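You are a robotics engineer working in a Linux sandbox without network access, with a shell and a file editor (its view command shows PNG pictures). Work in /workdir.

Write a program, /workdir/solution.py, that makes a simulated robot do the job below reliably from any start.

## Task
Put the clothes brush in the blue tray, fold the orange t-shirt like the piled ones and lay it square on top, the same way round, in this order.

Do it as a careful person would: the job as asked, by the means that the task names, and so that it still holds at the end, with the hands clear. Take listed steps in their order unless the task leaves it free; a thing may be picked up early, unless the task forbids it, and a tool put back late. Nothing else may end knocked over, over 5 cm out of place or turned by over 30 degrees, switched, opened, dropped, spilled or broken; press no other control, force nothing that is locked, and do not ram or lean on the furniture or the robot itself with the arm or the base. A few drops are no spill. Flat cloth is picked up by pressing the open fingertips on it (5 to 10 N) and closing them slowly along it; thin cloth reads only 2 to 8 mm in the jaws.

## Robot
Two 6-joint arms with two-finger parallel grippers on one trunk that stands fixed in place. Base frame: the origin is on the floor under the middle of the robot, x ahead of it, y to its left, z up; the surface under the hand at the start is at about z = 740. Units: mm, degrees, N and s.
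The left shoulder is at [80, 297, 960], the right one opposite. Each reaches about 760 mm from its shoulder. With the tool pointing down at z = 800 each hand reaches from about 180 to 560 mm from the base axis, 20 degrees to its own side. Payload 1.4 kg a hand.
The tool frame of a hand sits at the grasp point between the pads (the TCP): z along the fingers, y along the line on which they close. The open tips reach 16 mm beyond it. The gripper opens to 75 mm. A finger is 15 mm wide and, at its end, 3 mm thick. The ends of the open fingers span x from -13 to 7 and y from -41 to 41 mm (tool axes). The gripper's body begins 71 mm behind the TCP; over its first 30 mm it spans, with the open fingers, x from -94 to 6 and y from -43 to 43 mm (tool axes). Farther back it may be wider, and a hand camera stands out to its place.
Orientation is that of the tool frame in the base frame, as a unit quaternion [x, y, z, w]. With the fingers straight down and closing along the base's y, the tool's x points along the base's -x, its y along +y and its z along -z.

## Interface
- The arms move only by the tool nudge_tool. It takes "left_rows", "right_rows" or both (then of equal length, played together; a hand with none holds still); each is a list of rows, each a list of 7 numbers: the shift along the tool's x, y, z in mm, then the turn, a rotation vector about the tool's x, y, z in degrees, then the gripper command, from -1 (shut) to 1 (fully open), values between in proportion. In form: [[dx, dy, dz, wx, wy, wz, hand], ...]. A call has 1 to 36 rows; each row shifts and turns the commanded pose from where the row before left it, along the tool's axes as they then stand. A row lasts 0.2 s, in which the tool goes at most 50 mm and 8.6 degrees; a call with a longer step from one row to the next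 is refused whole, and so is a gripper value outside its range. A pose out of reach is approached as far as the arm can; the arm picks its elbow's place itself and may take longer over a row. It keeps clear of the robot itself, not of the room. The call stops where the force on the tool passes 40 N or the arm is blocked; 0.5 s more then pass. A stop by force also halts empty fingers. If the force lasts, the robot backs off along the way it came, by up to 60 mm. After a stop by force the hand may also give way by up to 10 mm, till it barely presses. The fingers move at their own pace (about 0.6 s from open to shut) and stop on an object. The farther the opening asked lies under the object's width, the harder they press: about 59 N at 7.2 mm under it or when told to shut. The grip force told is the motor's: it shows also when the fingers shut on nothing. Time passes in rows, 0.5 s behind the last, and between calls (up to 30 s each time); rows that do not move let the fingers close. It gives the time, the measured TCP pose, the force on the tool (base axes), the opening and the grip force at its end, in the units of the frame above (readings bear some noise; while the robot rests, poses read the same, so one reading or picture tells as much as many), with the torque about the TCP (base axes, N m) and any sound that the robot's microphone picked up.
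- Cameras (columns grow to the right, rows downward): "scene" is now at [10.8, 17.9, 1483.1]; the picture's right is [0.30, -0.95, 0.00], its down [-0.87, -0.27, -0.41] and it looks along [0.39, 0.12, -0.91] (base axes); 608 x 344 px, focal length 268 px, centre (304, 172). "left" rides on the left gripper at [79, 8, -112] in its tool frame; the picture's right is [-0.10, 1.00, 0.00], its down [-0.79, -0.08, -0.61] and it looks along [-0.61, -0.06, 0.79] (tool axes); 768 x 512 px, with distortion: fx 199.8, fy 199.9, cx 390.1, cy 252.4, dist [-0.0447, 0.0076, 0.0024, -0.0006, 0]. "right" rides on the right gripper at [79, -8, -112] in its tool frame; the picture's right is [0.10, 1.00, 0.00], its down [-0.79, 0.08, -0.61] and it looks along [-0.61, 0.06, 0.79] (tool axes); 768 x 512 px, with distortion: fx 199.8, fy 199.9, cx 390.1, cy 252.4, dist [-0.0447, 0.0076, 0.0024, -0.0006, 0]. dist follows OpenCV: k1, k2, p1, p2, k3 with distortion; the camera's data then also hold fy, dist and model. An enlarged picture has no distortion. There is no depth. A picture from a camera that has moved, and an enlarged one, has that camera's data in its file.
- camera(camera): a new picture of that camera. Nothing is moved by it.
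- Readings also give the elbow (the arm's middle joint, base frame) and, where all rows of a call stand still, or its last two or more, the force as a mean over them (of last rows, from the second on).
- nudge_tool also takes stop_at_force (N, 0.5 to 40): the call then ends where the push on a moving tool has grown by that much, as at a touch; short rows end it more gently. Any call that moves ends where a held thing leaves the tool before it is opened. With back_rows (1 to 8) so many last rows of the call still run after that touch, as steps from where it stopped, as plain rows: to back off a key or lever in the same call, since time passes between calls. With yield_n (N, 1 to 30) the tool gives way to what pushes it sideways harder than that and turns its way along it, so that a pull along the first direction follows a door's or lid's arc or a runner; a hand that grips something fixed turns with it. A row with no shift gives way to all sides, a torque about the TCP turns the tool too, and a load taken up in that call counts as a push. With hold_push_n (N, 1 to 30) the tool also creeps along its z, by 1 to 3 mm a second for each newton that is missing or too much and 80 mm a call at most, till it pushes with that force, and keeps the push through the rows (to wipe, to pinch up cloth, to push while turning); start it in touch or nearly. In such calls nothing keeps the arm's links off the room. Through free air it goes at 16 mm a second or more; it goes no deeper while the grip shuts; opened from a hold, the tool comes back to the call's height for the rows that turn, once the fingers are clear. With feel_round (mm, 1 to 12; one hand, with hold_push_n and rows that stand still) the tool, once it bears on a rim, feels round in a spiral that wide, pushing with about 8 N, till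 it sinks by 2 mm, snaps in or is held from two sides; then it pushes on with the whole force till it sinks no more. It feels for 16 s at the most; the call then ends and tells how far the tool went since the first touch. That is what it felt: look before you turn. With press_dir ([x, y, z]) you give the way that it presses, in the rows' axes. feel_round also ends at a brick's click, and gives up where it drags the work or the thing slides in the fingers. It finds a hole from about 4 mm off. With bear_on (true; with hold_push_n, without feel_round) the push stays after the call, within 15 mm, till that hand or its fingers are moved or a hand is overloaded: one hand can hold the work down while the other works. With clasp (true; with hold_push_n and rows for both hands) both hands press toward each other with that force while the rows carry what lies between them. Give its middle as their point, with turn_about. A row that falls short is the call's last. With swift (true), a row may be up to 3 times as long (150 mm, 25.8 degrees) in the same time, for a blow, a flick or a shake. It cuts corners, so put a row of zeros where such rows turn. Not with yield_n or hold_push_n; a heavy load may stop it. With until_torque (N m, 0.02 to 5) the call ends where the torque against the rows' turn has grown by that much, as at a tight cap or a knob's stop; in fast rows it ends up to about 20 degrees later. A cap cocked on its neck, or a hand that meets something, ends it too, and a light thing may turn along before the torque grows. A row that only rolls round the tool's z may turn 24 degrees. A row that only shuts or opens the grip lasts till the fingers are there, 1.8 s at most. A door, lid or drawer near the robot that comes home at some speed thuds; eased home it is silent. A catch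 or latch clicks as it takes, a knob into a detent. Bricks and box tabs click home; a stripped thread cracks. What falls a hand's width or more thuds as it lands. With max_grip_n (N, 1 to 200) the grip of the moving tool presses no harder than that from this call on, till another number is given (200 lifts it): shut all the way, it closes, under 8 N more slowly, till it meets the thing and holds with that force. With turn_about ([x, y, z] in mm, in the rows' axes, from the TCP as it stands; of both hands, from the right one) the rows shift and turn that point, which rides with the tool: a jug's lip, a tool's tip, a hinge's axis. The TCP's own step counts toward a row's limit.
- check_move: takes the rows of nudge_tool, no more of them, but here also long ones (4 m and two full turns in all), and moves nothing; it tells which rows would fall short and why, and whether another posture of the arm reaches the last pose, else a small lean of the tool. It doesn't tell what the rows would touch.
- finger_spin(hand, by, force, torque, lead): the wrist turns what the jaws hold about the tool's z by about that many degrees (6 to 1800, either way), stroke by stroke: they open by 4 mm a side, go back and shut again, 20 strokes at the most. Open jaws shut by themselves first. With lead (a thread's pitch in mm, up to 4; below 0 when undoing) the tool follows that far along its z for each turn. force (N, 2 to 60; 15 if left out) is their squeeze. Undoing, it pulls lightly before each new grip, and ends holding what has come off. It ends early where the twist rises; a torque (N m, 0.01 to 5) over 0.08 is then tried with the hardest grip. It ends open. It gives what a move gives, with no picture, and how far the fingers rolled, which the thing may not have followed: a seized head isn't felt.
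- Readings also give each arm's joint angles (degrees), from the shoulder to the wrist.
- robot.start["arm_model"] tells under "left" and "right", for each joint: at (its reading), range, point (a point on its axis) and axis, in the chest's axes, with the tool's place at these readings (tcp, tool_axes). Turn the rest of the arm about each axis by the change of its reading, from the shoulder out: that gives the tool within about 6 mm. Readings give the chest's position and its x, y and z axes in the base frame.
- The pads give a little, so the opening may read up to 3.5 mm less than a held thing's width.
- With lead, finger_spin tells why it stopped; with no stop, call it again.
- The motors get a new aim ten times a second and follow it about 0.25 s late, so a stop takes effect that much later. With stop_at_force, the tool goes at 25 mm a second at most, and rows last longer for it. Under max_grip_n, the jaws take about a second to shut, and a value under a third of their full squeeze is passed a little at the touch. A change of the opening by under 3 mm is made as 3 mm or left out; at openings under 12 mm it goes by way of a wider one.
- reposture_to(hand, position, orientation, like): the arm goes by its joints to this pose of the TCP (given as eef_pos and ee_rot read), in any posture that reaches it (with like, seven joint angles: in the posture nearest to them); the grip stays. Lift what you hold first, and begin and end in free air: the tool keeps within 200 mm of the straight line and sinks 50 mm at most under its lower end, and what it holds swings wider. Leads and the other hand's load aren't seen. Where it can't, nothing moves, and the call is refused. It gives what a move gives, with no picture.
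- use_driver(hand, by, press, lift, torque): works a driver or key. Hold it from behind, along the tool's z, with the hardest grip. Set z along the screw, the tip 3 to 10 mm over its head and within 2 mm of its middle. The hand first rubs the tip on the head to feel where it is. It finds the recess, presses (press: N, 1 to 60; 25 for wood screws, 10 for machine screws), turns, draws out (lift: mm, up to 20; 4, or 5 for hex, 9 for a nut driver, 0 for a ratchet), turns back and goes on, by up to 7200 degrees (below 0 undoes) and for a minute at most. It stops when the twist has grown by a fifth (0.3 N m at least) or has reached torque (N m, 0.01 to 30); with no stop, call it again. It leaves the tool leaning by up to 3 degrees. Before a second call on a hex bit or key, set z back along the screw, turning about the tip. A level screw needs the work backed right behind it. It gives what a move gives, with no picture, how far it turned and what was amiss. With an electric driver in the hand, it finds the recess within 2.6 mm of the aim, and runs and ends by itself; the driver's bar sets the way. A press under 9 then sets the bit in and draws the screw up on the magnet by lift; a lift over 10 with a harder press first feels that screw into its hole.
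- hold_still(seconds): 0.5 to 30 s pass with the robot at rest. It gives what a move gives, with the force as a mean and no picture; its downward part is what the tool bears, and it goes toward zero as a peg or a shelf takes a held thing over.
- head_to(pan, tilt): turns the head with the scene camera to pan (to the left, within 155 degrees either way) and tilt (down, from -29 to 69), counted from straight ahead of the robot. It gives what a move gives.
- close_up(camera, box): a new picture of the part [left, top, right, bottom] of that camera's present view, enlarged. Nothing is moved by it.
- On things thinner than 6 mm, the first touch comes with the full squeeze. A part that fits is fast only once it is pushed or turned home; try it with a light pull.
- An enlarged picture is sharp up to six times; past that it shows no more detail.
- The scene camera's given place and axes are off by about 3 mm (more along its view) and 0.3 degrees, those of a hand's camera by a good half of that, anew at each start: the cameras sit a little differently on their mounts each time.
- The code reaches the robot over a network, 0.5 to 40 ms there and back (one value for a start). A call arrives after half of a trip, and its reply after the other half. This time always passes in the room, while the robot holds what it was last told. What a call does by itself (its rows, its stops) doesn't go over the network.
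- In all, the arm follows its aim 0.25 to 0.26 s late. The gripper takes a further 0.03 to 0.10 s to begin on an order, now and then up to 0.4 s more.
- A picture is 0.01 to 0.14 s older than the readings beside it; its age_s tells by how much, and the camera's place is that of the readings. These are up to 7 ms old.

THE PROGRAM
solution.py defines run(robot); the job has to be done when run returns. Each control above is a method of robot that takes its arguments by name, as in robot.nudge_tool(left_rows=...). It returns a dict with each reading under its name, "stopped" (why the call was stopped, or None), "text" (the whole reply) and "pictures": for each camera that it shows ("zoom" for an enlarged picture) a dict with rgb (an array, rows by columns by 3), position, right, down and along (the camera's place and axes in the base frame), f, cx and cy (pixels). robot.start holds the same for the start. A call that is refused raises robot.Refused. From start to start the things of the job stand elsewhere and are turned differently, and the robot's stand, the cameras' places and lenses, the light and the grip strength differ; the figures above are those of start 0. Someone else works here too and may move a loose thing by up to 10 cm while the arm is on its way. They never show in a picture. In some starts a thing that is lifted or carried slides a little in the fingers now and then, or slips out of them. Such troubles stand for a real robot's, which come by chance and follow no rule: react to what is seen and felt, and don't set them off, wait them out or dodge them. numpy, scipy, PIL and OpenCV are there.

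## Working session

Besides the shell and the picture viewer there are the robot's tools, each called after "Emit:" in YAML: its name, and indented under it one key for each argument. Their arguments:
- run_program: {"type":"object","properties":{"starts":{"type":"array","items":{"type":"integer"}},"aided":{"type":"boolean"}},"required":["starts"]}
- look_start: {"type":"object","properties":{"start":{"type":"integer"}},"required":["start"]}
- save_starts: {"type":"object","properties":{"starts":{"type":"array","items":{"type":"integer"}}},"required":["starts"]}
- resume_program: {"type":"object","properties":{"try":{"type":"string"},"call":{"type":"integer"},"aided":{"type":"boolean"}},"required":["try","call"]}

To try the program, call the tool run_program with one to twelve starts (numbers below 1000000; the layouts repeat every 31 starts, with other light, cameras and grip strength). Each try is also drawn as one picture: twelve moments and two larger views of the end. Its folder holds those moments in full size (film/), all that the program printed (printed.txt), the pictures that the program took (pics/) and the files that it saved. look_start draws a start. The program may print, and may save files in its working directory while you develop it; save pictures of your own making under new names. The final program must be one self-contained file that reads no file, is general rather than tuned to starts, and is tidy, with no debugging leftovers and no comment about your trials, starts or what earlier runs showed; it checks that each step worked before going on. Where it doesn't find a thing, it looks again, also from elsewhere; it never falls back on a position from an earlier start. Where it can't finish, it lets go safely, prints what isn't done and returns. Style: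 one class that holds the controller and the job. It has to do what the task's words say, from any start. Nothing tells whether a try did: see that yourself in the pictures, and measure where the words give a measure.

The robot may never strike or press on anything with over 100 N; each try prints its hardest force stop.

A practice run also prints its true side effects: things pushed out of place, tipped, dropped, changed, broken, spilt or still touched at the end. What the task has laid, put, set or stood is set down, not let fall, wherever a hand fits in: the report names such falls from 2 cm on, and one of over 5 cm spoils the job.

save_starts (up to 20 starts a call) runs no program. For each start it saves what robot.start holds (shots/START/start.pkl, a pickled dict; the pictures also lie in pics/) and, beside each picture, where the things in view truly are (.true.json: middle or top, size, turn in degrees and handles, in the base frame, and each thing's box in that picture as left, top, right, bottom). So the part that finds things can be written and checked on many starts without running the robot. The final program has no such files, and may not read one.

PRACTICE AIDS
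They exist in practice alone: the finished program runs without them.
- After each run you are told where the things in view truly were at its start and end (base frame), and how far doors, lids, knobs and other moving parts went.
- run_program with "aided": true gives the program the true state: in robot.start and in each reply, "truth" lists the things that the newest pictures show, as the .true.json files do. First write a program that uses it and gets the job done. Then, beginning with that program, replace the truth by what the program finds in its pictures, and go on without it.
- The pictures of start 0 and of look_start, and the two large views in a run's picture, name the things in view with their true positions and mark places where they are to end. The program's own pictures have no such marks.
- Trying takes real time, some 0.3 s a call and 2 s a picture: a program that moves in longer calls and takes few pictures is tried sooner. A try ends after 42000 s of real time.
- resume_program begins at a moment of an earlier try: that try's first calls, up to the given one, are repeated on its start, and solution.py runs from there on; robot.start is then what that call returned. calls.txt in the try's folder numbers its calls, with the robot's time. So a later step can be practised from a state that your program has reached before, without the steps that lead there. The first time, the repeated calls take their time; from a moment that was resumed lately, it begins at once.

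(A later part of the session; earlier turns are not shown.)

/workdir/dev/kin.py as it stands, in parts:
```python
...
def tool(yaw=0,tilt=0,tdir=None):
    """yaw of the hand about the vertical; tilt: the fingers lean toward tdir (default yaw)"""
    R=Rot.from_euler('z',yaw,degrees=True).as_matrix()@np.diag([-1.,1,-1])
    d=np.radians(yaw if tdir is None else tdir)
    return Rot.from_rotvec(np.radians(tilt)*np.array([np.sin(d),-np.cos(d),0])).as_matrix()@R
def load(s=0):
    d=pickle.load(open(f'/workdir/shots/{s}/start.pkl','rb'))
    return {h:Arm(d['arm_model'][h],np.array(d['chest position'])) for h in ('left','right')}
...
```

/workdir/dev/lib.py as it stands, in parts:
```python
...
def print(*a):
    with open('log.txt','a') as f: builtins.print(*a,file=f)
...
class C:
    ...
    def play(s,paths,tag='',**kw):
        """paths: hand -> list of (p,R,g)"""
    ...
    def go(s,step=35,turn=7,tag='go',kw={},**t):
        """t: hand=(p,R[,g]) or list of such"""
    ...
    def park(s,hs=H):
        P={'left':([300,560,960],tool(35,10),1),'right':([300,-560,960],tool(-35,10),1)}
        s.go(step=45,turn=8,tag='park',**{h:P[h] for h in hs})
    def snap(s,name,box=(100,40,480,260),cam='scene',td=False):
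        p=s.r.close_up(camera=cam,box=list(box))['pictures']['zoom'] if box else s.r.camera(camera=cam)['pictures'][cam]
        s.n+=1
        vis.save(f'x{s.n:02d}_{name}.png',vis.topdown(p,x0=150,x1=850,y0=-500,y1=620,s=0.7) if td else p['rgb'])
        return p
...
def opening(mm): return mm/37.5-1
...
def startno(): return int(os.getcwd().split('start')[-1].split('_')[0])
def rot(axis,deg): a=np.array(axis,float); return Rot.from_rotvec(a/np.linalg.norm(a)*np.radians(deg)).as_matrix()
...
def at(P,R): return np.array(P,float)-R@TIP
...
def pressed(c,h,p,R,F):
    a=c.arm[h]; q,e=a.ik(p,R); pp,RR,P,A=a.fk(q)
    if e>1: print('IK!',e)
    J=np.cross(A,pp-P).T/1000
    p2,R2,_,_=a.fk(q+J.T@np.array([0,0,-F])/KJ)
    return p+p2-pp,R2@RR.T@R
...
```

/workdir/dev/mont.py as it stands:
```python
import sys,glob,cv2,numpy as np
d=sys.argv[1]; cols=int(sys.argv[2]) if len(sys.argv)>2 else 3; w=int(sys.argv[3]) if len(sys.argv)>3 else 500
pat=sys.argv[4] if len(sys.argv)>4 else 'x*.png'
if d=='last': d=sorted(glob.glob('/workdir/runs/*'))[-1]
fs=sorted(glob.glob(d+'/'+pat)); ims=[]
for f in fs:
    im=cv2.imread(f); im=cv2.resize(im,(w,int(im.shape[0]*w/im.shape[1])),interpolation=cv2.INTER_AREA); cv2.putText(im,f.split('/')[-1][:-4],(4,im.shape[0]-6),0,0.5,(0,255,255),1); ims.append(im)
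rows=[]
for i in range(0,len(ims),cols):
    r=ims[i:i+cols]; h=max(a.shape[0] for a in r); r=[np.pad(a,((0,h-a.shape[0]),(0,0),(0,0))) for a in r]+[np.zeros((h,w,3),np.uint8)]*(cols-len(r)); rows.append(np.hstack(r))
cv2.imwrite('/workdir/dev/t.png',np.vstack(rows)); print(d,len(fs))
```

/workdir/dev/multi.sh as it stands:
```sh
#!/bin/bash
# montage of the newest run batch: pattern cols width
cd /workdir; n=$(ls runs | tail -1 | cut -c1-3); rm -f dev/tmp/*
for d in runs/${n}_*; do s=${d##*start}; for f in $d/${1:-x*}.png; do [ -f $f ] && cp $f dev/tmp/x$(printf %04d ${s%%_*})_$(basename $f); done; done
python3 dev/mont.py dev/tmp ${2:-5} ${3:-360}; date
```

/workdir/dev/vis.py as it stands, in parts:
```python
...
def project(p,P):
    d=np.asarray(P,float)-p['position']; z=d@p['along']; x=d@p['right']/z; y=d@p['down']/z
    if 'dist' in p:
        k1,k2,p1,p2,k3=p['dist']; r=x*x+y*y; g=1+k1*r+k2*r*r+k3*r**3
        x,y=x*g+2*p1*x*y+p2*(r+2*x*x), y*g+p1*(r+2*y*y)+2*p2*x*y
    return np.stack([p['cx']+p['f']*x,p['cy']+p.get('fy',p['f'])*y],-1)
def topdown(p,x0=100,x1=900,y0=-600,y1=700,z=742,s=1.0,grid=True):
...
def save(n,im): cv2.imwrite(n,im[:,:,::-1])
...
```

Emit:
run_program:
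  starts: [155,186,217,248,279]
  aided: true

```text
start 155: the program ran to its end; ended at 26 s after 16 calls; force stops 0; side effects: none; picture: runs/007_start155/film.png
truly, at the start (base frame, mm): clothes brush middle [325.0, -70.0, 757.0], turned 168.0 degrees; tee tray top [603.0, -215.0, 744.0], turned -129.0 degrees; orange t-shirt middle [454.0, 240.0, 742.0], its own corners (two of the hem, then the upper outer ends) [[204.0, 45.0, 742.0], [185.0, 409.0, 743.0], [567.0, 521.0, 743.0], [595.0, -27.0, 743.0]], the middle of its top edge [678.0, 252.0, 742.0], 100% lying open; folded club shirt middle [323.0, -282.0, 771.0], turned -86.0 degrees; folded club shirt middle [324.0, -288.0, 750.0], turned -89.0 degrees; blue tray middle [603.0, -215.0, 751.0], turned -129.0 degrees
truly, at the end (base frame, mm): clothes brush middle [325.0, -70.0, 757.0], turned 168.0 degrees; tee tray top [603.0, -215.0, 744.0], turned -129.0 degrees; orange t-shirt middle [453.0, 212.0, 745.0], its own corners (two of the hem, then the upper outer ends) [[209.0, 46.0, 742.0], [192.0, 325.0, 748.0], [574.0, 206.0, 749.0], [599.0, -17.0, 742.0]], the middle of its top edge [673.0, 264.0, 742.0], 79% lying open; paper tape roll middle [224.0, 560.0, 752.0], turned -90.0 degrees; remote middle [249.0, -620.0, 749.0], turned -10.0 degrees; preamp middle [389.0, -630.0, 751.0], turned -98.0 degrees; mailer left inner wall middle [306.0, -741.0, 741.0], turned to 0.0 degrees (shut 90.0, open 0.0); mailer left wall top middle [306.0, -775.0, 741.0], turned to 0.0 degrees (shut 90.0, open 0.0); mailer left outer wall middle [306.0, -810.0, 741.0], turned to -0.0 degrees (shut 90.0, open 0.0); folded club shirt middle [323.0, -282.0, 771.0], turned -86.0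 degrees; folded club shirt middle [324.0, -288.0, 750.0], turned -89.0 degrees; mailer left front ear middle [217.0, -819.0, 741.0], turned to -0.0 degrees (shut 90.0, open 0.0); mailer left back ear middle [395.0, -819.0, 741.0], turned to 0.0 degrees (shut 90.0, open 0.0); badge carton middle [614.0, -420.0, 770.0], turned -90.0 degrees; mailer left lid wing middle [486.0, -830.0, 741.0], turned to 0.0 degrees (shut 90.0, open 0.0); mailer middle [306.0, -940.0, 741.0], turned -90.0 degrees
truly, parts that move: mailer left inner wall turns from 90 (shut) to 0 (open) degrees: 0 at the start, 0 to 0 on the way, 0 at the end; mailer left wall top turns from 90 (shut) to 0 (open) degrees: 0 at the start, 0 to 0 on the way, 0 at the end; mailer left outer wall turns from 90 (shut) to 0 (open) degrees: -0 at the start, -0 to -0 on the way, -0 at the end; mailer left front ear turns from 90 (shut) to 0 (open) degrees: -0 at the start, -0 to -0 on the way, -0 at the end; mailer left back ear turns from 90 (shut) to 0 (open) degrees: 0 at the start, 0 to 0 on the way, 0 at the end; mailer left lid wing turns from 90 (shut) to 0 (open) degrees: 0 at the start, 0 to 0 on the way, 0 at the end

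start 186: the program ran to its end; ended at 23 s after 16 calls; force stops 0; side effects: none; picture: runs/007_start186/film.png
truly, at the start (base frame, mm): clothes brush middle [325.0, -70.0, 757.0], turned 168.0 degrees; tee tray top [603.0, -215.0, 744.0], turned -129.0 degrees; orange t-shirt middle [454.0, 240.0, 742.0], its own corners (two of the hem, then the upper outer ends) [[204.0, 45.0, 742.0], [185.0, 409.0, 743.0], [567.0, 521.0, 743.0], [595.0, -27.0, 743.0]], the middle of its top edge [678.0, 252.0, 742.0], 100% lying open; folded club shirt middle [323.0, -282.0, 771.0], turned -86.0 degrees; folded club shirt middle [324.0, -288.0, 750.0], turned -89.0 degrees; paper tape roll middle [224.0, 560.0, 752.0], turned -90.0 degrees
truly, at the end (base frame, mm): clothes brush middle [325.0, -70.0, 757.0], turned 168.0 degrees; tee tray top [603.0, -215.0, 744.0], turned -129.0 degrees; orange t-shirt middle [454.0, 217.0, 745.0], its own corners (two of the hem, then the upper outer ends) [[207.0, 50.0, 742.0], [194.0, 315.0, 747.0], [527.0, 332.0, 755.0], [595.0, -23.0, 742.0]], the middle of its top edge [677.0, 256.0, 742.0], 80% lying open; paper tape roll middle [224.0, 560.0, 752.0], turned -90.0 degrees; remote middle [249.0, -620.0, 749.0], turned -10.0 degrees; preamp middle [389.0, -630.0, 751.0], turned -98.0 degrees; mailer left inner wall middle [306.0, -741.0, 741.0], turned to 0.0 degrees (shut 90.0, open 0.0); mailer left wall top middle [306.0, -775.0, 741.0], turned to 0.0 degrees (shut 90.0, open 0.0); folded club shirt middle [323.0, -282.0, 771.0], turned -86.0 degrees; mailer left outer wall middle [306.0, -810.0, 741.0], turned to -0.0 degrees (shut 90.0, open 0.0); folded club shirt middle [324.0, -288.0, 750.0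], turned -89.0 degrees; mailer left front ear middle [217.0, -819.0, 741.0], turned to -0.0 degrees (shut 90.0, open 0.0); mailer left back ear middle [395.0, -819.0, 741.0], turned to 0.0 degrees (shut 90.0, open 0.0); badge carton middle [614.0, -420.0, 770.0], turned -90.0 degrees; mailer left lid wing middle [486.0, -830.0, 741.0], turned to 0.0 degrees (shut 90.0, open 0.0); mailer middle [306.0, -940.0, 741.0], turned -90.0 degrees
truly, parts that move: mailer left inner wall turns from 90 (shut) to 0 (open) degrees: 0 at the start, 0 to 0 on the way, 0 at the end; mailer left wall top turns from 90 (shut) to 0 (open) degrees: 0 at the start, 0 to 0 on the way, 0 at the end; mailer left outer wall turns from 90 (shut) to 0 (open) degrees: -0 at the start, -0 to -0 on the way, -0 at the end; mailer left back ear turns from 90 (shut) to 0 (open) degrees: 0 at the start, 0 to 0 on the way, 0 at the end; mailer left lid wing turns from 90 (shut) to 0 (open) degrees: 0 at the start, 0 to 0 on the way, 0 at the end; mailer left front ear turns from 90 (shut) to 0 (open) degrees: -0 at the start, -0 to -0 on the way, -0 at the end

start 217: the program ran to its end; ended at 27 s after 16 calls; force stops 0; side effects: none; picture: runs/007_start217/film.png
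truly, at the start (base frame, mm): clothes brush middle [325.0, -70.0, 757.0], turned 168.0 degrees; orange t-shirt middle [454.0, 240.0, 742.0], its own corners (two of the hem, then the upper outer ends) [[204.0, 45.0, 742.0], [185.0, 409.0, 743.0], [567.0, 521.0, 743.0], [595.0, -27.0, 743.0]], the middle of its top edge [678.0, 252.0, 742.0], 100% lying open; folded club shirt middle [323.0, -282.0, 771.0], turned -86.0 degrees; folded club shirt middle [324.0, -288.0, 750.0], turned -89.0 degrees; blue tray middle [603.0, -215.0, 751.0], turned -129.0 degrees
truly, at the end (base frame, mm): clothes brush middle [325.0, -70.0, 757.0], turned 168.0 degrees; tee tray top [603.0, -215.0, 744.0], turned -129.0 degrees; orange t-shirt middle [455.0, 212.0, 744.0], its own corners (two of the hem, then the upper outer ends) [[210.0, 47.0, 742.0], [193.0, 325.0, 747.0], [557.0, 172.0, 757.0], [601.0, -17.0, 742.0]], the middle of its top edge [676.0, 264.0, 742.0], 78% lying open; paper tape roll middle [224.0, 560.0, 752.0], turned -90.0 degrees; remote middle [249.0, -620.0, 749.0], turned -10.0 degrees; preamp middle [389.0, -630.0, 751.0], turned -98.0 degrees; mailer left inner wall middle [306.0, -741.0, 741.0], turned to 0.0 degrees (shut 90.0, open 0.0); mailer left wall top middle [306.0, -775.0, 741.0], turned to 0.0 degrees (shut 90.0, open 0.0); mailer left outer wall middle [306.0, -810.0, 741.0], turned to -0.0 degrees (shut 90.0, open 0.0); folded club shirt middle [323.0, -282.0, 771.0], turned -86.0 degrees; folded club shirt middle [324.0, -288.0, 750.0], turned -89.0 degrees; mailer left front ear middle [217.0, -819.0, 741.0], turned to -0.0 degrees (shut 90.0, open 0.0); mailer left back ear middle [395.0, -819.0, 741.0], turned to 0.0 degrees (shut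 90.0, open 0.0); badge carton middle [614.0, -420.0, 770.0], turned -90.0 degrees; mailer left lid wing middle [486.0, -830.0, 741.0], turned to 0.0 degrees (shut 90.0, open 0.0); mailer middle [306.0, -940.0, 741.0], turned -90.0 degrees
truly, parts that move: mailer left inner wall turns from 90 (shut) to 0 (open) degrees: 0 at the start, 0 to 0 on the way, 0 at the end; mailer left wall top turns from 90 (shut) to 0 (open) degrees: 0 at the start, 0 to 0 on the way, 0 at the end; mailer left outer wall turns from 90 (shut) to 0 (open) degrees: -0 at the start, -0 to -0 on the way, -0 at the end; mailer left back ear turns from 90 (shut) to 0 (open) degrees: 0 at the start, 0 to 0 on the way, 0 at the end; mailer left lid wing turns from 90 (shut) to 0 (open) degrees: 0 at the start, 0 to 0 on the way, 0 at the end; room door lever turns from 0 (shut) to 40 (open) degrees: -0 at the start, -0 to -0 on the way, -0 at the end; mailer left front ear turns from 90 (shut) to 0 (open) degrees: -0 at the start, -0 to -0 on the way, -0 at the end

start 248: the program ran to its end; ended at 22 s after 16 calls; force stops 0; side effects: none; picture: runs/007_start248/film.png
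truly, at the start (base frame, mm): clothes brush middle [325.0, -70.0, 757.0], turned 168.0 degrees; tee tray top [603.0, -215.0, 744.0], turned -129.0 degrees; orange t-shirt middle [454.0, 240.0, 742.0], its own corners (two of the hem, then the upper outer ends) [[204.0, 45.0, 742.0], [185.0, 409.0, 743.0], [567.0, 521.0, 743.0], [595.0, -27.0, 743.0]], the middle of its top edge [678.0, 252.0, 742.0], 100% lying open; folded club shirt middle [323.0, -282.0, 771.0], turned -86.0 degrees; folded club shirt middle [324.0, -288.0, 750.0], turned -89.0 degrees; paper tape roll middle [224.0, 560.0, 752.0], turned -90.0 degrees; blue tray middle [603.0, -215.0, 751.0], turned -129.0 degrees
truly, at the end (base frame, mm): clothes brush middle [325.0, -70.0, 757.0], turned 168.0 degrees; tee tray top [603.0, -215.0, 744.0], turned -129.0 degrees; orange t-shirt middle [456.0, 208.0, 745.0], its own corners (two of the hem, then the upper outer ends) [[208.0, 52.0, 742.0], [203.0, 310.0, 748.0], [525.0, 270.0, 753.0], [594.0, -22.0, 742.0]], the middle of its top edge [677.0, 257.0, 742.0], 76% lying open; paper tape roll middle [224.0, 560.0, 752.0], turned -90.0 degrees; remote middle [249.0, -620.0, 749.0], turned -10.0 degrees; preamp middle [389.0, -630.0, 751.0], turned -98.0 degrees; mailer left inner wall middle [306.0, -741.0, 741.0], turned to 0.0 degrees (shut 90.0, open 0.0); mailer left wall top middle [306.0, -775.0, 741.0], turned to 0.0 degrees (shut 90.0, open 0.0); folded club shirt middle [323.0, -282.0, 771.0], turned -86.0 degrees; mailer left outer wall middle [306.0, -810.0, 741.0], turned to -0.0 degrees (shut 90.0, open 0.0); folded club shirt middle [324.0, -288.0, 750.0], turned -89.0 degrees; mailer left front ear middle [217.0, -819.0, 741.0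], turned to -0.0 degrees (shut 90.0, open 0.0); mailer left back ear middle [395.0, -819.0, 741.0], turned to 0.0 degrees (shut 90.0, open 0.0); badge carton middle [614.0, -420.0, 770.0], turned -90.0 degrees; mailer left lid wing middle [486.0, -830.0, 741.0], turned to 0.0 degrees (shut 90.0, open 0.0); mailer middle [306.0, -940.0, 741.0], turned -90.0 degrees
truly, parts that move: mailer left inner wall turns from 90 (shut) to 0 (open) degrees: 0 at the start, 0 to 0 on the way, 0 at the end; mailer left wall top turns from 90 (shut) to 0 (open) degrees: 0 at the start, 0 to 0 on the way, 0 at the end; mailer left outer wall turns from 90 (shut) to 0 (open) degrees: -0 at the start, -0 to -0 on the way, -0 at the end; mailer left front ear turns from 90 (shut) to 0 (open) degrees: -0 at the start, -0 to -0 on the way, -0 at the end; mailer left back ear turns from 90 (shut) to 0 (open) degrees: 0 at the start, 0 to 0 on the way, 0 at the end; mailer left lid wing turns from 90 (shut) to 0 (open) degrees: 0 at the start, 0 to 0 on the way, 0 at the end

start 279: the program ran to its end; ended at 21 s after 16 calls; force stops 0; side effects: none; picture: runs/007_start279/film.png
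truly, at the start (base frame, mm): clothes brush middle [325.0, -70.0, 757.0], turned 168.0 degrees; tee tray top [603.0, -215.0, 744.0], turned -129.0 degrees; orange t-shirt middle [454.0, 240.0, 742.0], its own corners (two of the hem, then the upper outer ends) [[204.0, 45.0, 742.0], [185.0, 409.0, 743.0], [567.0, 521.0, 743.0], [595.0, -27.0, 743.0]], the middle of its top edge [678.0, 252.0, 742.0], 100% lying open; folded club shirt middle [323.0, -282.0, 771.0], turned -86.0 degrees; folded club shirt middle [324.0, -288.0, 750.0], turned -89.0 degrees; paper tape roll middle [224.0, 560.0, 752.0], turned -90.0 degrees
truly, at the end (base frame, mm): clothes brush middle [325.0, -70.0, 757.0], turned 168.0 degrees; tee tray top [603.0, -215.0, 744.0], turned -129.0 degrees; orange t-shirt middle [462.0, 234.0, 745.0], its own corners (two of the hem, then the upper outer ends) [[210.0, 57.0, 742.0], [221.0, 419.0, 742.0], [602.0, 359.0, 759.0], [595.0, -19.0, 742.0]], the middle of its top edge [680.0, 259.0, 742.0], 87% lying open; paper tape roll middle [224.0, 560.0, 752.0], turned -90.0 degrees; remote middle [249.0, -620.0, 749.0], turned -10.0 degrees; preamp middle [389.0, -630.0, 751.0], turned -98.0 degrees; mailer left inner wall middle [306.0, -741.0, 741.0], turned to 0.0 degrees (shut 90.0, open 0.0); mailer left wall top middle [306.0, -775.0, 741.0], turned to 0.0 degrees (shut 90.0, open 0.0); folded club shirt middle [323.0, -282.0, 771.0], turned -86.0 degrees; mailer left outer wall middle [306.0, -810.0, 741.0], turned to -0.0 degrees (shut 90.0, open 0.0); folded club shirt middle [324.0, -288.0, 750.0], turned -89.0 degrees; mailer left front ear middle [217.0, -819.0, 741.0], turned to -0.0 degrees (shut 90.0, open 0.0); mailer left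 back ear middle [395.0, -819.0, 741.0], turned to 0.0 degrees (shut 90.0, open 0.0); badge carton middle [614.0, -420.0, 770.0], turned -90.0 degrees; mailer left lid wing middle [486.0, -830.0, 741.0], turned to 0.0 degrees (shut 90.0, open 0.0); mailer middle [306.0, -940.0, 741.0], turned -90.0 degrees
truly, parts that move: mailer left inner wall turns from 90 (shut) to 0 (open) degrees: 0 at the start, 0 to 0 on the way, 0 at the end; mailer left wall top turns from 90 (shut) to 0 (open) degrees: 0 at the start, 0 to 0 on the way, 0 at the end; mailer left outer wall turns from 90 (shut) to 0 (open) degrees: -0 at the start, -0 to -0 on the way, -0 at the end; mailer left back ear turns from 90 (shut) to 0 (open) degrees: 0 at the start, 0 to 0 on the way, 0 at the end; mailer left lid wing turns from 90 (shut) to 0 (open) degrees: 0 at the start, 0 to 0 on the way, 0 at the end; room door lever turns from 0 (shut) to 40 (open) degrees: -0 at the start, -0 to -0 on the way, -0 at the end; mailer left front ear turns from 90 (shut) to 0 (open) degrees: -0 at the start, -0 to -0 on the way, -0 at the end
```

```bash
cd /workdir; dev/multi.sh 'x0[245]*' 3 520; grep -A1 -h close runs/007*/log.txt
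```

```text
dev/tmp 15
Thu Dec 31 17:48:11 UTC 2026
[15.2s/56] close stop=None
     left [511.6 484.  759.6] err [22.1 11.4 32.6] [ 2.2 -5.   0. ] F [-1.3, -0.3, 9.8] w 4.4 10.5
--
[11.8s/34] close stop=None
     left [518.6 492.6 758.9] err [18.8 10.  32.5] [ 1.7 -4.4  0.3] F [-3.4, -1.2, 8.9] w 2.6 49.1
--
[15.6s/71] close stop=None
     left [546.6 499.9 760.6] err [28.3 13.4 39.7] [ 3.2 -6.2  0.1] F [-0.4, 0.3, 9.6] w 3.6 18.1
--
[11.6s/29] close stop=None
     left [519.2 488.3 759.1] err [16.9 10.  30.5] [ 2.1 -4.   0.4] F [-0.7, 0.4, 8.7] w 2.9 49.7
--
[11.1s/35] close stop=None
     left [557.5 497.3 759.2] err [18.5 11.2 36.7] [ 2.  -4.3  0.5] F [-2.3, -0.8, 8.2] w 2.4 42.1
```

View /workdir/dev/t.png

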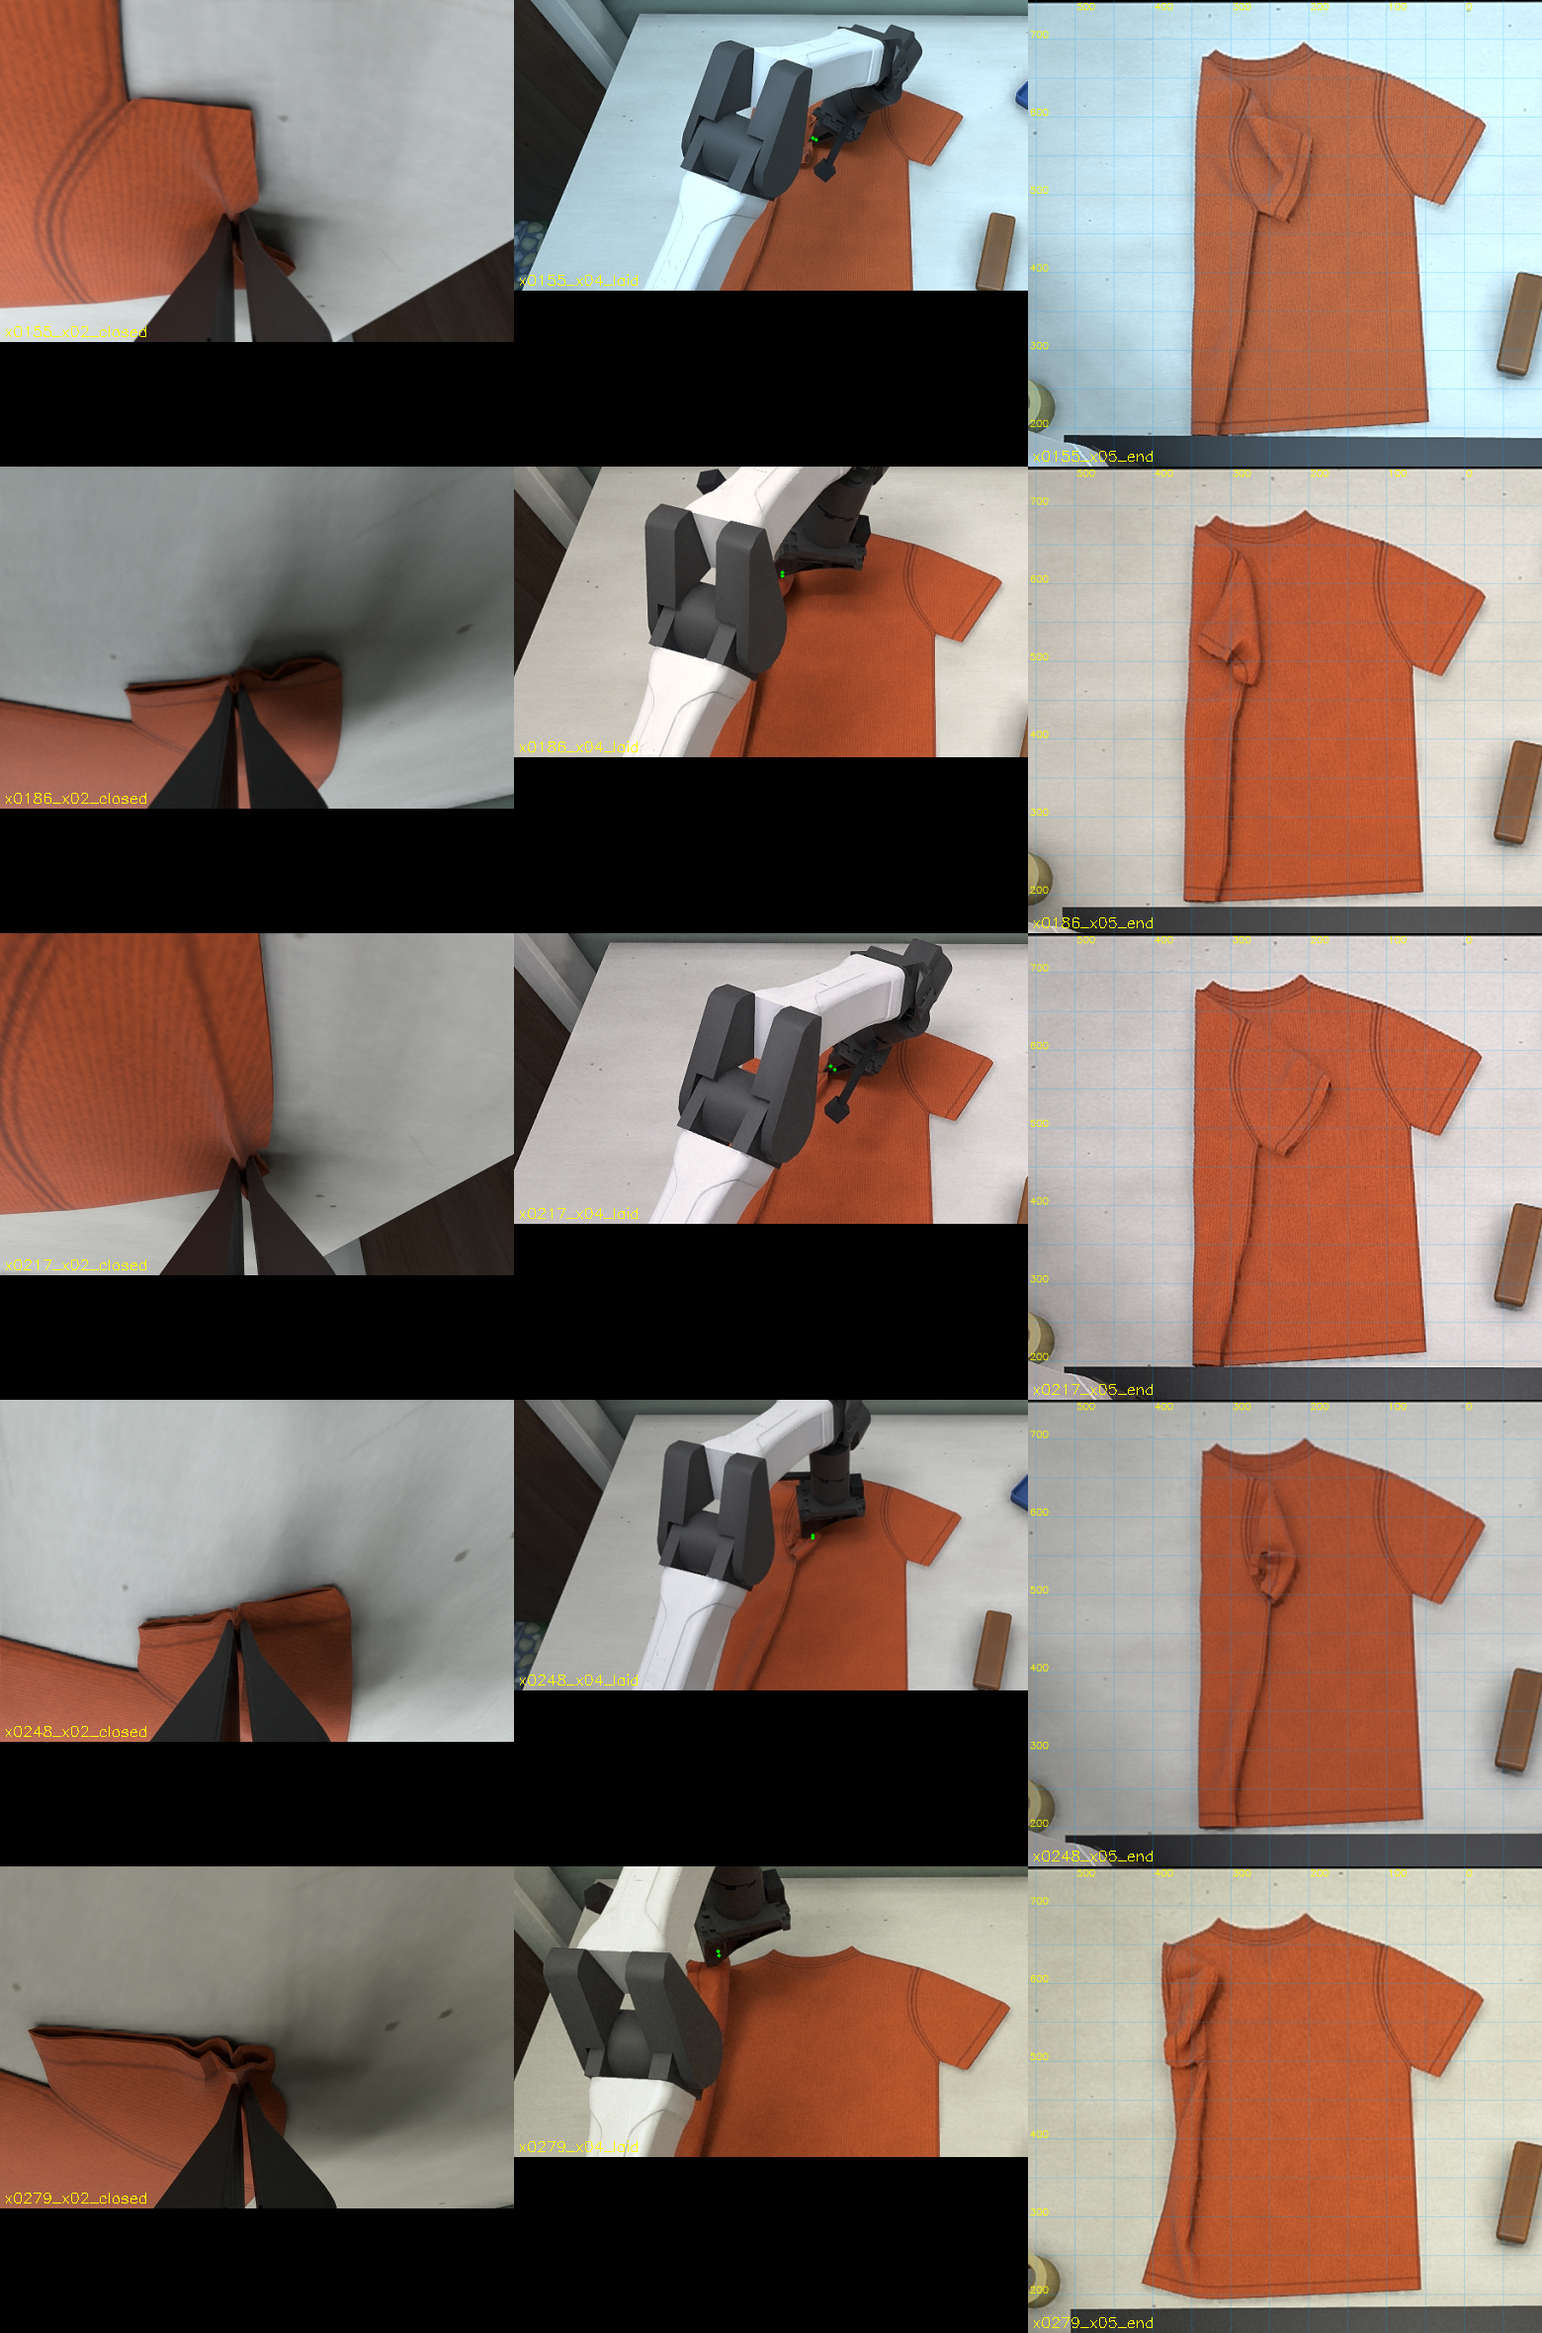

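```bash
cd /workdir; cat > dev/col.py <<'E'
import sys; sys.path.insert(0,'dev')
import json,pickle,numpy as np,cv2,vis
for s in range(0,31,2):
    d=pickle.load(open(f'shots/{s}/start.pkl','rb')); p=d['pictures']['scene']
    T=json.load(open(f'shots/{s}/pics/000_scene.true.json'))['things']
    im=p['rgb'].astype(float)
    def col(P):
        u,v=vis.project(p,P).astype(int); return np.median(im[v-1:v+2,u-1:u+2].reshape(-1,3),0)
    sh=[t for t in T if t['name']=='orange t-shirt'][0]; oc=np.array(sh['own_corners'])
    td=vis.topdown(p,200,800,-400,500,s=0.3,grid=False).reshape(-1,3).astype(float); L=td.min(1); w=np.median(td[L>np.percentile(L,75)],0)
    out=f'{s:2d} white {w.astype(int)}'
    items=[('shirt',oc[:2].mean(0)+[60,0,0])]+[(t['name'][:5],np.array(t['centre'])+[0,0,dz]) for t in T for n,dz in (('clothes brush',17),('blue tray',-7),('badge carton',30)) if t['name']==n]+[('pile',np.array([t for t in T if t['name']=='folded club shirt'][0]['centre'])+[-80,0,10])]
    for n,P in items:
        c=col(P)/w; out+=f' | {n} R{c[0]:.2f} g/r {c[1]/c[0]:.2f} b/r {c[2]/c[0]:.2f}'
    print(out)
E
python3 dev/col.py
```

```text
 0 white [158 164 164] | shirt R0.73 g/r 0.44 b/r 0.24 | cloth R0.53 g/r 0.69 b/r 0.52 | blue  R0.11 g/r 1.12 b/r 1.12 | pile R0.79 g/r 0.46 b/r 0.26
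 2 white [207 209 203] | shirt R0.71 g/r 0.45 b/r 0.26 | cloth R0.44 g/r 0.67 b/r 0.44 | blue  R0.19 g/r 1.02 b/r 1.02 | pile R0.84 g/r 0.50 b/r 0.30
 4 white [198 209 209] | shirt R0.76 g/r 0.46 b/r 0.28 | cloth R0.49 g/r 0.72 b/r 0.53 | blue  R0.26 g/r 1.29 b/r 1.93 | pile R0.82 g/r 0.49 b/r 0.30
 6 white [217 216 205] | shirt R0.74 g/r 0.47 b/r 0.28 | cloth R0.45 g/r 0.71 b/r 0.50 | blue  R0.16 g/r 0.89 b/r 0.84 | pile R0.82 g/r 0.49 b/r 0.29
 8 white [228 223 213] | shirt R0.71 g/r 0.46 b/r 0.27 | cloth R0.53 g/r 0.71 b/r 0.48 | blue  R0.23 g/r 1.00 b/r 1.07 | pile R0.86 g/r 0.49 b/r 0.30
10 white [223 214 197] | shirt R0.76 g/r 0.47 b/r 0.27 | cloth R0.50 g/r 0.69 b/r 0.50 | blue  R0.36 g/r 1.25 b/r 1.80 | pile R0.83 g/r 0.49 b/r 0.29
12 white [241 234 226] | shirt R0.76 g/r 0.48 b/r 0.28 | cloth R0.49 g/r 0.70 b/r 0.51 | blue  R0.06 g/r 0.89 b/r 0.92 | pile R0.80 g/r 0.50 b/r 0.32
14 white [254 243 230] | shirt R0.82 g/r 0.46 b/r 0.26 | cloth R0.66 g/r 0.69 b/r 0.49 | badge R0.81 g/r 0.77 b/r 0.52 | blue  R0.37 g/r 1.44 b/r 2.21 | pile R0.93 g/r 0.50 b/r 0.29
16 white [254 252 236] | shirt R0.73 g/r 0.46 b/r 0.26 | cloth R0.60 g/r 0.68 b/r 0.46 | badge R0.79 g/r 0.80 b/r 0.56 | blue  R0.33 g/r 1.53 b/r 2.41 | pile R0.78 g/r 0.49 b/r 0.31
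18 white [221 221 215] | shirt R0.72 g/r 0.47 b/r 0.28 | cloth R0.49 g/r 0.68 b/r 0.45 | blue  R0.30 g/r 1.09 b/r 1.25 | pile R0.83 g/r 0.50 b/r 0.32
20 white [218 208 197] | shirt R0.80 g/r 0.46 b/r 0.27 | cloth R0.53 g/r 0.70 b/r 0.50 | blue  R0.15 g/r 1.02 b/r 1.04 | pile R0.89 g/r 0.49 b/r 0.29
22 white [164 161 149] | shirt R0.81 g/r 0.45 b/r 0.26 | cloth R0.42 g/r 0.69 b/r 0.48 | blue  R0.20 g/r 1.02 b/r 1.03 | pile R0.81 g/r 0.48 b/r 0.27
24 white [207 203 190] | shirt R0.77 g/r 0.47 b/r 0.27 | cloth R0.55 g/r 0.71 b/r 0.53 | blue  R0.17 g/r 0.96 b/r 0.91 | pile R0.77 g/r 0.50 b/r 0.29
26 white [216 208 196] | shirt R0.82 g/r 0.48 b/r 0.28 | cloth R0.48 g/r 0.70 b/r 0.49 | pile R0.75 g/r 0.48 b/r 0.28
28 white [215 216 206] | shirt R0.77 g/r 0.48 b/r 0.28 | cloth R0.58 g/r 0.68 b/r 0.48 | badge R0.78 g/r 0.80 b/r 0.56 | pile R0.81 g/r 0.49 b/r 0.28
30 white [220 205 188] | shirt R0.75 g/r 0.46 b/r 0.25 | cloth R0.45 g/r 0.69 b/r 0.49 | blue  R0.16 g/r 0.95 b/r 0.97 | pile R0.78 g/r 0.48 b/r 0.27
```

```bash
cd /workdir; cat >> dev/lib.py <<'E'
X0,X1,Y0,Y1=150,880,-620,680
def colours(p,z=744):
    im=vis.topdown(p,X0,X1,Y0,Y1,z=z,grid=False).astype(np.float32)
    t=im[100:650,100:1100].reshape(-1,3)[::7]; L=t.min(1); w=np.median(t[L>np.percentile(L,70)],0)
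    return cv2.GaussianBlur(im/w,(0,0),1.0)
def blobs(m,amin):
    m=cv2.morphologyEx(m.astype(np.uint8),cv2.MORPH_OPEN,np.ones((3,3),np.uint8))
    cs,_=cv2.findContours(m,cv2.RETR_EXTERNAL,cv2.CHAIN_APPROX_NONE)
    cs=sorted([k for k in cs if cv2.contourArea(k)>amin],key=cv2.contourArea,reverse=True)
    return [np.stack([X1-k[:,0,1],Y1-k[:,0,0]],1).astype(float) for k in cs]
def orange(n): return (n[...,1]<0.62*n[...,0])&(n[...,2]<0.46*n[...,0])&(n[...,0]>0.15)
def look(c,name,hs=H,box=(150,800,-150,560)):
    c.park(hs)
    if not hasattr(c,'scene'): c.scene=c.r.camera(camera='scene')['pictures']['scene']
    uv=vis.project(c.scene,np.array([[x,y,742] for x in (180,800) for y in (-560,600)])); a=uv.min(0);b=uv.max(0)
    p=c.r.close_up(camera='scene',box=[max(0,a[0]),max(0,a[1]),min(608,b[0]),min(344,b[1])])['pictures']['zoom']; c.n+=1
    vis.save(f'x{c.n:02d}_{name}.png',vis.topdown(p,*box,z=745,s=1.0)); c.p=p
    bs=blobs(orange(colours(p)),20000); bs.sort(key=lambda b:-b[:,1].mean())
    if 'truth' in c.last or 1:
        pass
    return bs
def edge_line(K,O,U,W,side,u0,u1):
    u=(K-O)@U; v=(K-O)@W; us=np.arange(u0,u1,10); vs=[side*np.max(side*v[np.abs(u-a)<2]) for a in us]
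    return np.polyfit(us,vs,1)
def flat_frame(K):
    a=K[np.argmax(K[:,1])]; b=K[np.argmin(K[:,1])]; W=(a-b)/np.linalg.norm(a-b); U=np.array([W[1],-W[0]]); O=(a+b)/2
    u=(K-O)@U; v=(K-O)@W; O=O+U*np.median(u[(u<u.min()+25)&(v<0)&(v>-150)])
    return O,U,W
def strip_frame(K):
    (cx,cy),(w,h),a=cv2.minAreaRect(K.astype(np.float32)); U=np.array([np.cos(np.radians(a)),np.sin(np.radians(a))])
    if abs(U[0])<abs(U[1]): U=np.array([-U[1],U[0]]); w,h=h,w
    U*=np.sign(U[0]); W=np.array([-U[1],U[0]]); O=np.array([cx,cy])-U*w/2
    l=edge_line(K,O,U,W,1,30,w-60); r=edge_line(K,O,U,W,-1,30,w-60); m=(l+r)/2
    print('strip len',round(w),'width near/far',np.round(np.polyval(l-r,[0,w-30])),'O',O.round(),'ang',np.degrees(np.arctan2(U[1],U[0])).round(1))
    O=O+W*m[1]; U=U+W*m[0]; U/=np.linalg.norm(U); W=np.array([-U[1],U[0]])
    return O,U,W,w
def P3(p,z=744): return np.array([p[0],p[1],z])
def pinch2(c,T,w=30,F=7,z=744,shift=0):
    """T: hand -> (P,R,inward dir)"""
    over={};down={};close={}
    for h,(P,R,d) in T.items():
        p=at(P3(P,z),R); over[h]=[(p+[0,0,50],R,opening(w))]
        pp,Rp=pressed(c,h,p+[0,0,-3],R,F); down[h]=[(p+[0,0,5],R),(p,R),(pp,Rp),(pp,Rp)]
        close[h]=[(pp+P3(d,0)*shift*(w-g)/2,Rp,opening(g)) for g in list(np.arange(w-6,12,-6.))+[0,0]]
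    c.go(tag='over',step=45,turn=8,**over); c.go(tag='down',step=18,**down); c.play(close,'close')
def release(c,hs,back=20,w=25):
    c.play({h:[c.cmd[h]+(opening(w),)]*2+[(c.cmd[h][0]-c.cmd[h][1][:,2]*k*back+[0,0,k*8],c.cmd[h][1],opening(w)) for k in (1,2,3,4)] for h in hs},'open')
def arc(A,B,R0,R1,n=14,k=0.75,z0=744,z1=758):
    sl=Slerp([0,1],Rot.from_matrix([R0,R1])); L=np.linalg.norm(A-B)/2; out=[]
    for a in np.linspace(0,1,n+1)[1:]:
        R=sl(a).as_matrix(); out.append((at(P3(A+(B-A)*(1-np.cos(np.pi*a))/2,z0+(z1-z0)*a+k*L*np.sin(np.pi*a)),R),R,-1))
    return out
E
cat > solution.py <<'E'
import sys; sys.path.insert(0,'/workdir/dev')
from lib import *
def run(robot):
    c=C(robot); c.last=robot.head_to(pan=0,tilt=60)
    V=startno()//31
    K=look(c,'flat')[0]; O,U,W=flat_frame(K); print(O,U)
    if V==1:
        for x in (260,230,200,180,160,140,120):
          for yaw in (0,90):
            p,R=c.cmd['left']; T=tool(yaw,0); q=np.array([x,150,765.]); m=np.array([400,150,765.])
            print(x,yaw,robot.check_move(left_rows=[list(R.T@(m-p))+list(Rot.from_matrix(R.T@T).as_rotvec(degrees=True))+[1],list(T.T@(q-m))+[0,0,0,1]])['text'])
        c.go(left=([450,200,830],tool(0,-25))); c.snap('plate',None,'left')
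    for side in (1,-1):
        tip=K[np.argmax(side*K@W)]
        A=tip-15*U-21*side*W; ua=(A-O)@U; va=(A-O)@W
        B=O+(ua+22)*U+(side*2*121-va)*W
        if side>0: R0=tool(20,25); R1=rot(P3(U,0),45)@tool(-10,25)
        else: R0=tool(-25,32); R1=rot(P3(U,0),-45)@tool(10,25)
        pinch2(c,{'left':(A,R0,-side*W)},shift=V%2)
        c.play({'left':arc(A,B,R0,R1)},'arc'); release(c,['left'])
        K=look(c,'side',['left'])[0]
        print('edge',edge_line(K,O,U,W,side,30,420))
    O,U,W,L=strip_frame(K); ang=np.degrees(np.arctan2(U[1],U[0])); W3=P3(W,0)
    if V in (1,2):
        A=O+12*U; B=O+(L-25)*U; R0=tool(-90+ang,0); R1=tool(-60,0)
        R1=rot(W3,-15)@tool(-90+ang,0)
        pinch2(c,{'left':(A,R0,U)},shift=1)
        path=arc(A,B,R0,R1,n=20,k=0.8,z1=770)
    else:
        A=O+(L-30)*U; B=O+25*U; R0=tool(ang,32); R1=tool(ang,0)
        if V==4: R1=tool(ang,20)
        pinch2(c,{'left':(A,R0,-U)},shift=0)
        path=arc(A,B,R0,R1,n=20,k=0.8,z1=770)
    c.play({'left':path[:10]},'half'); c.snap('mid',None,'right'); c.snap('mid')
    c.play({'left':path[10:]},'half'); release(c,['left'])
    look(c,'half',['left'])
E
```

```text
(no output)
```

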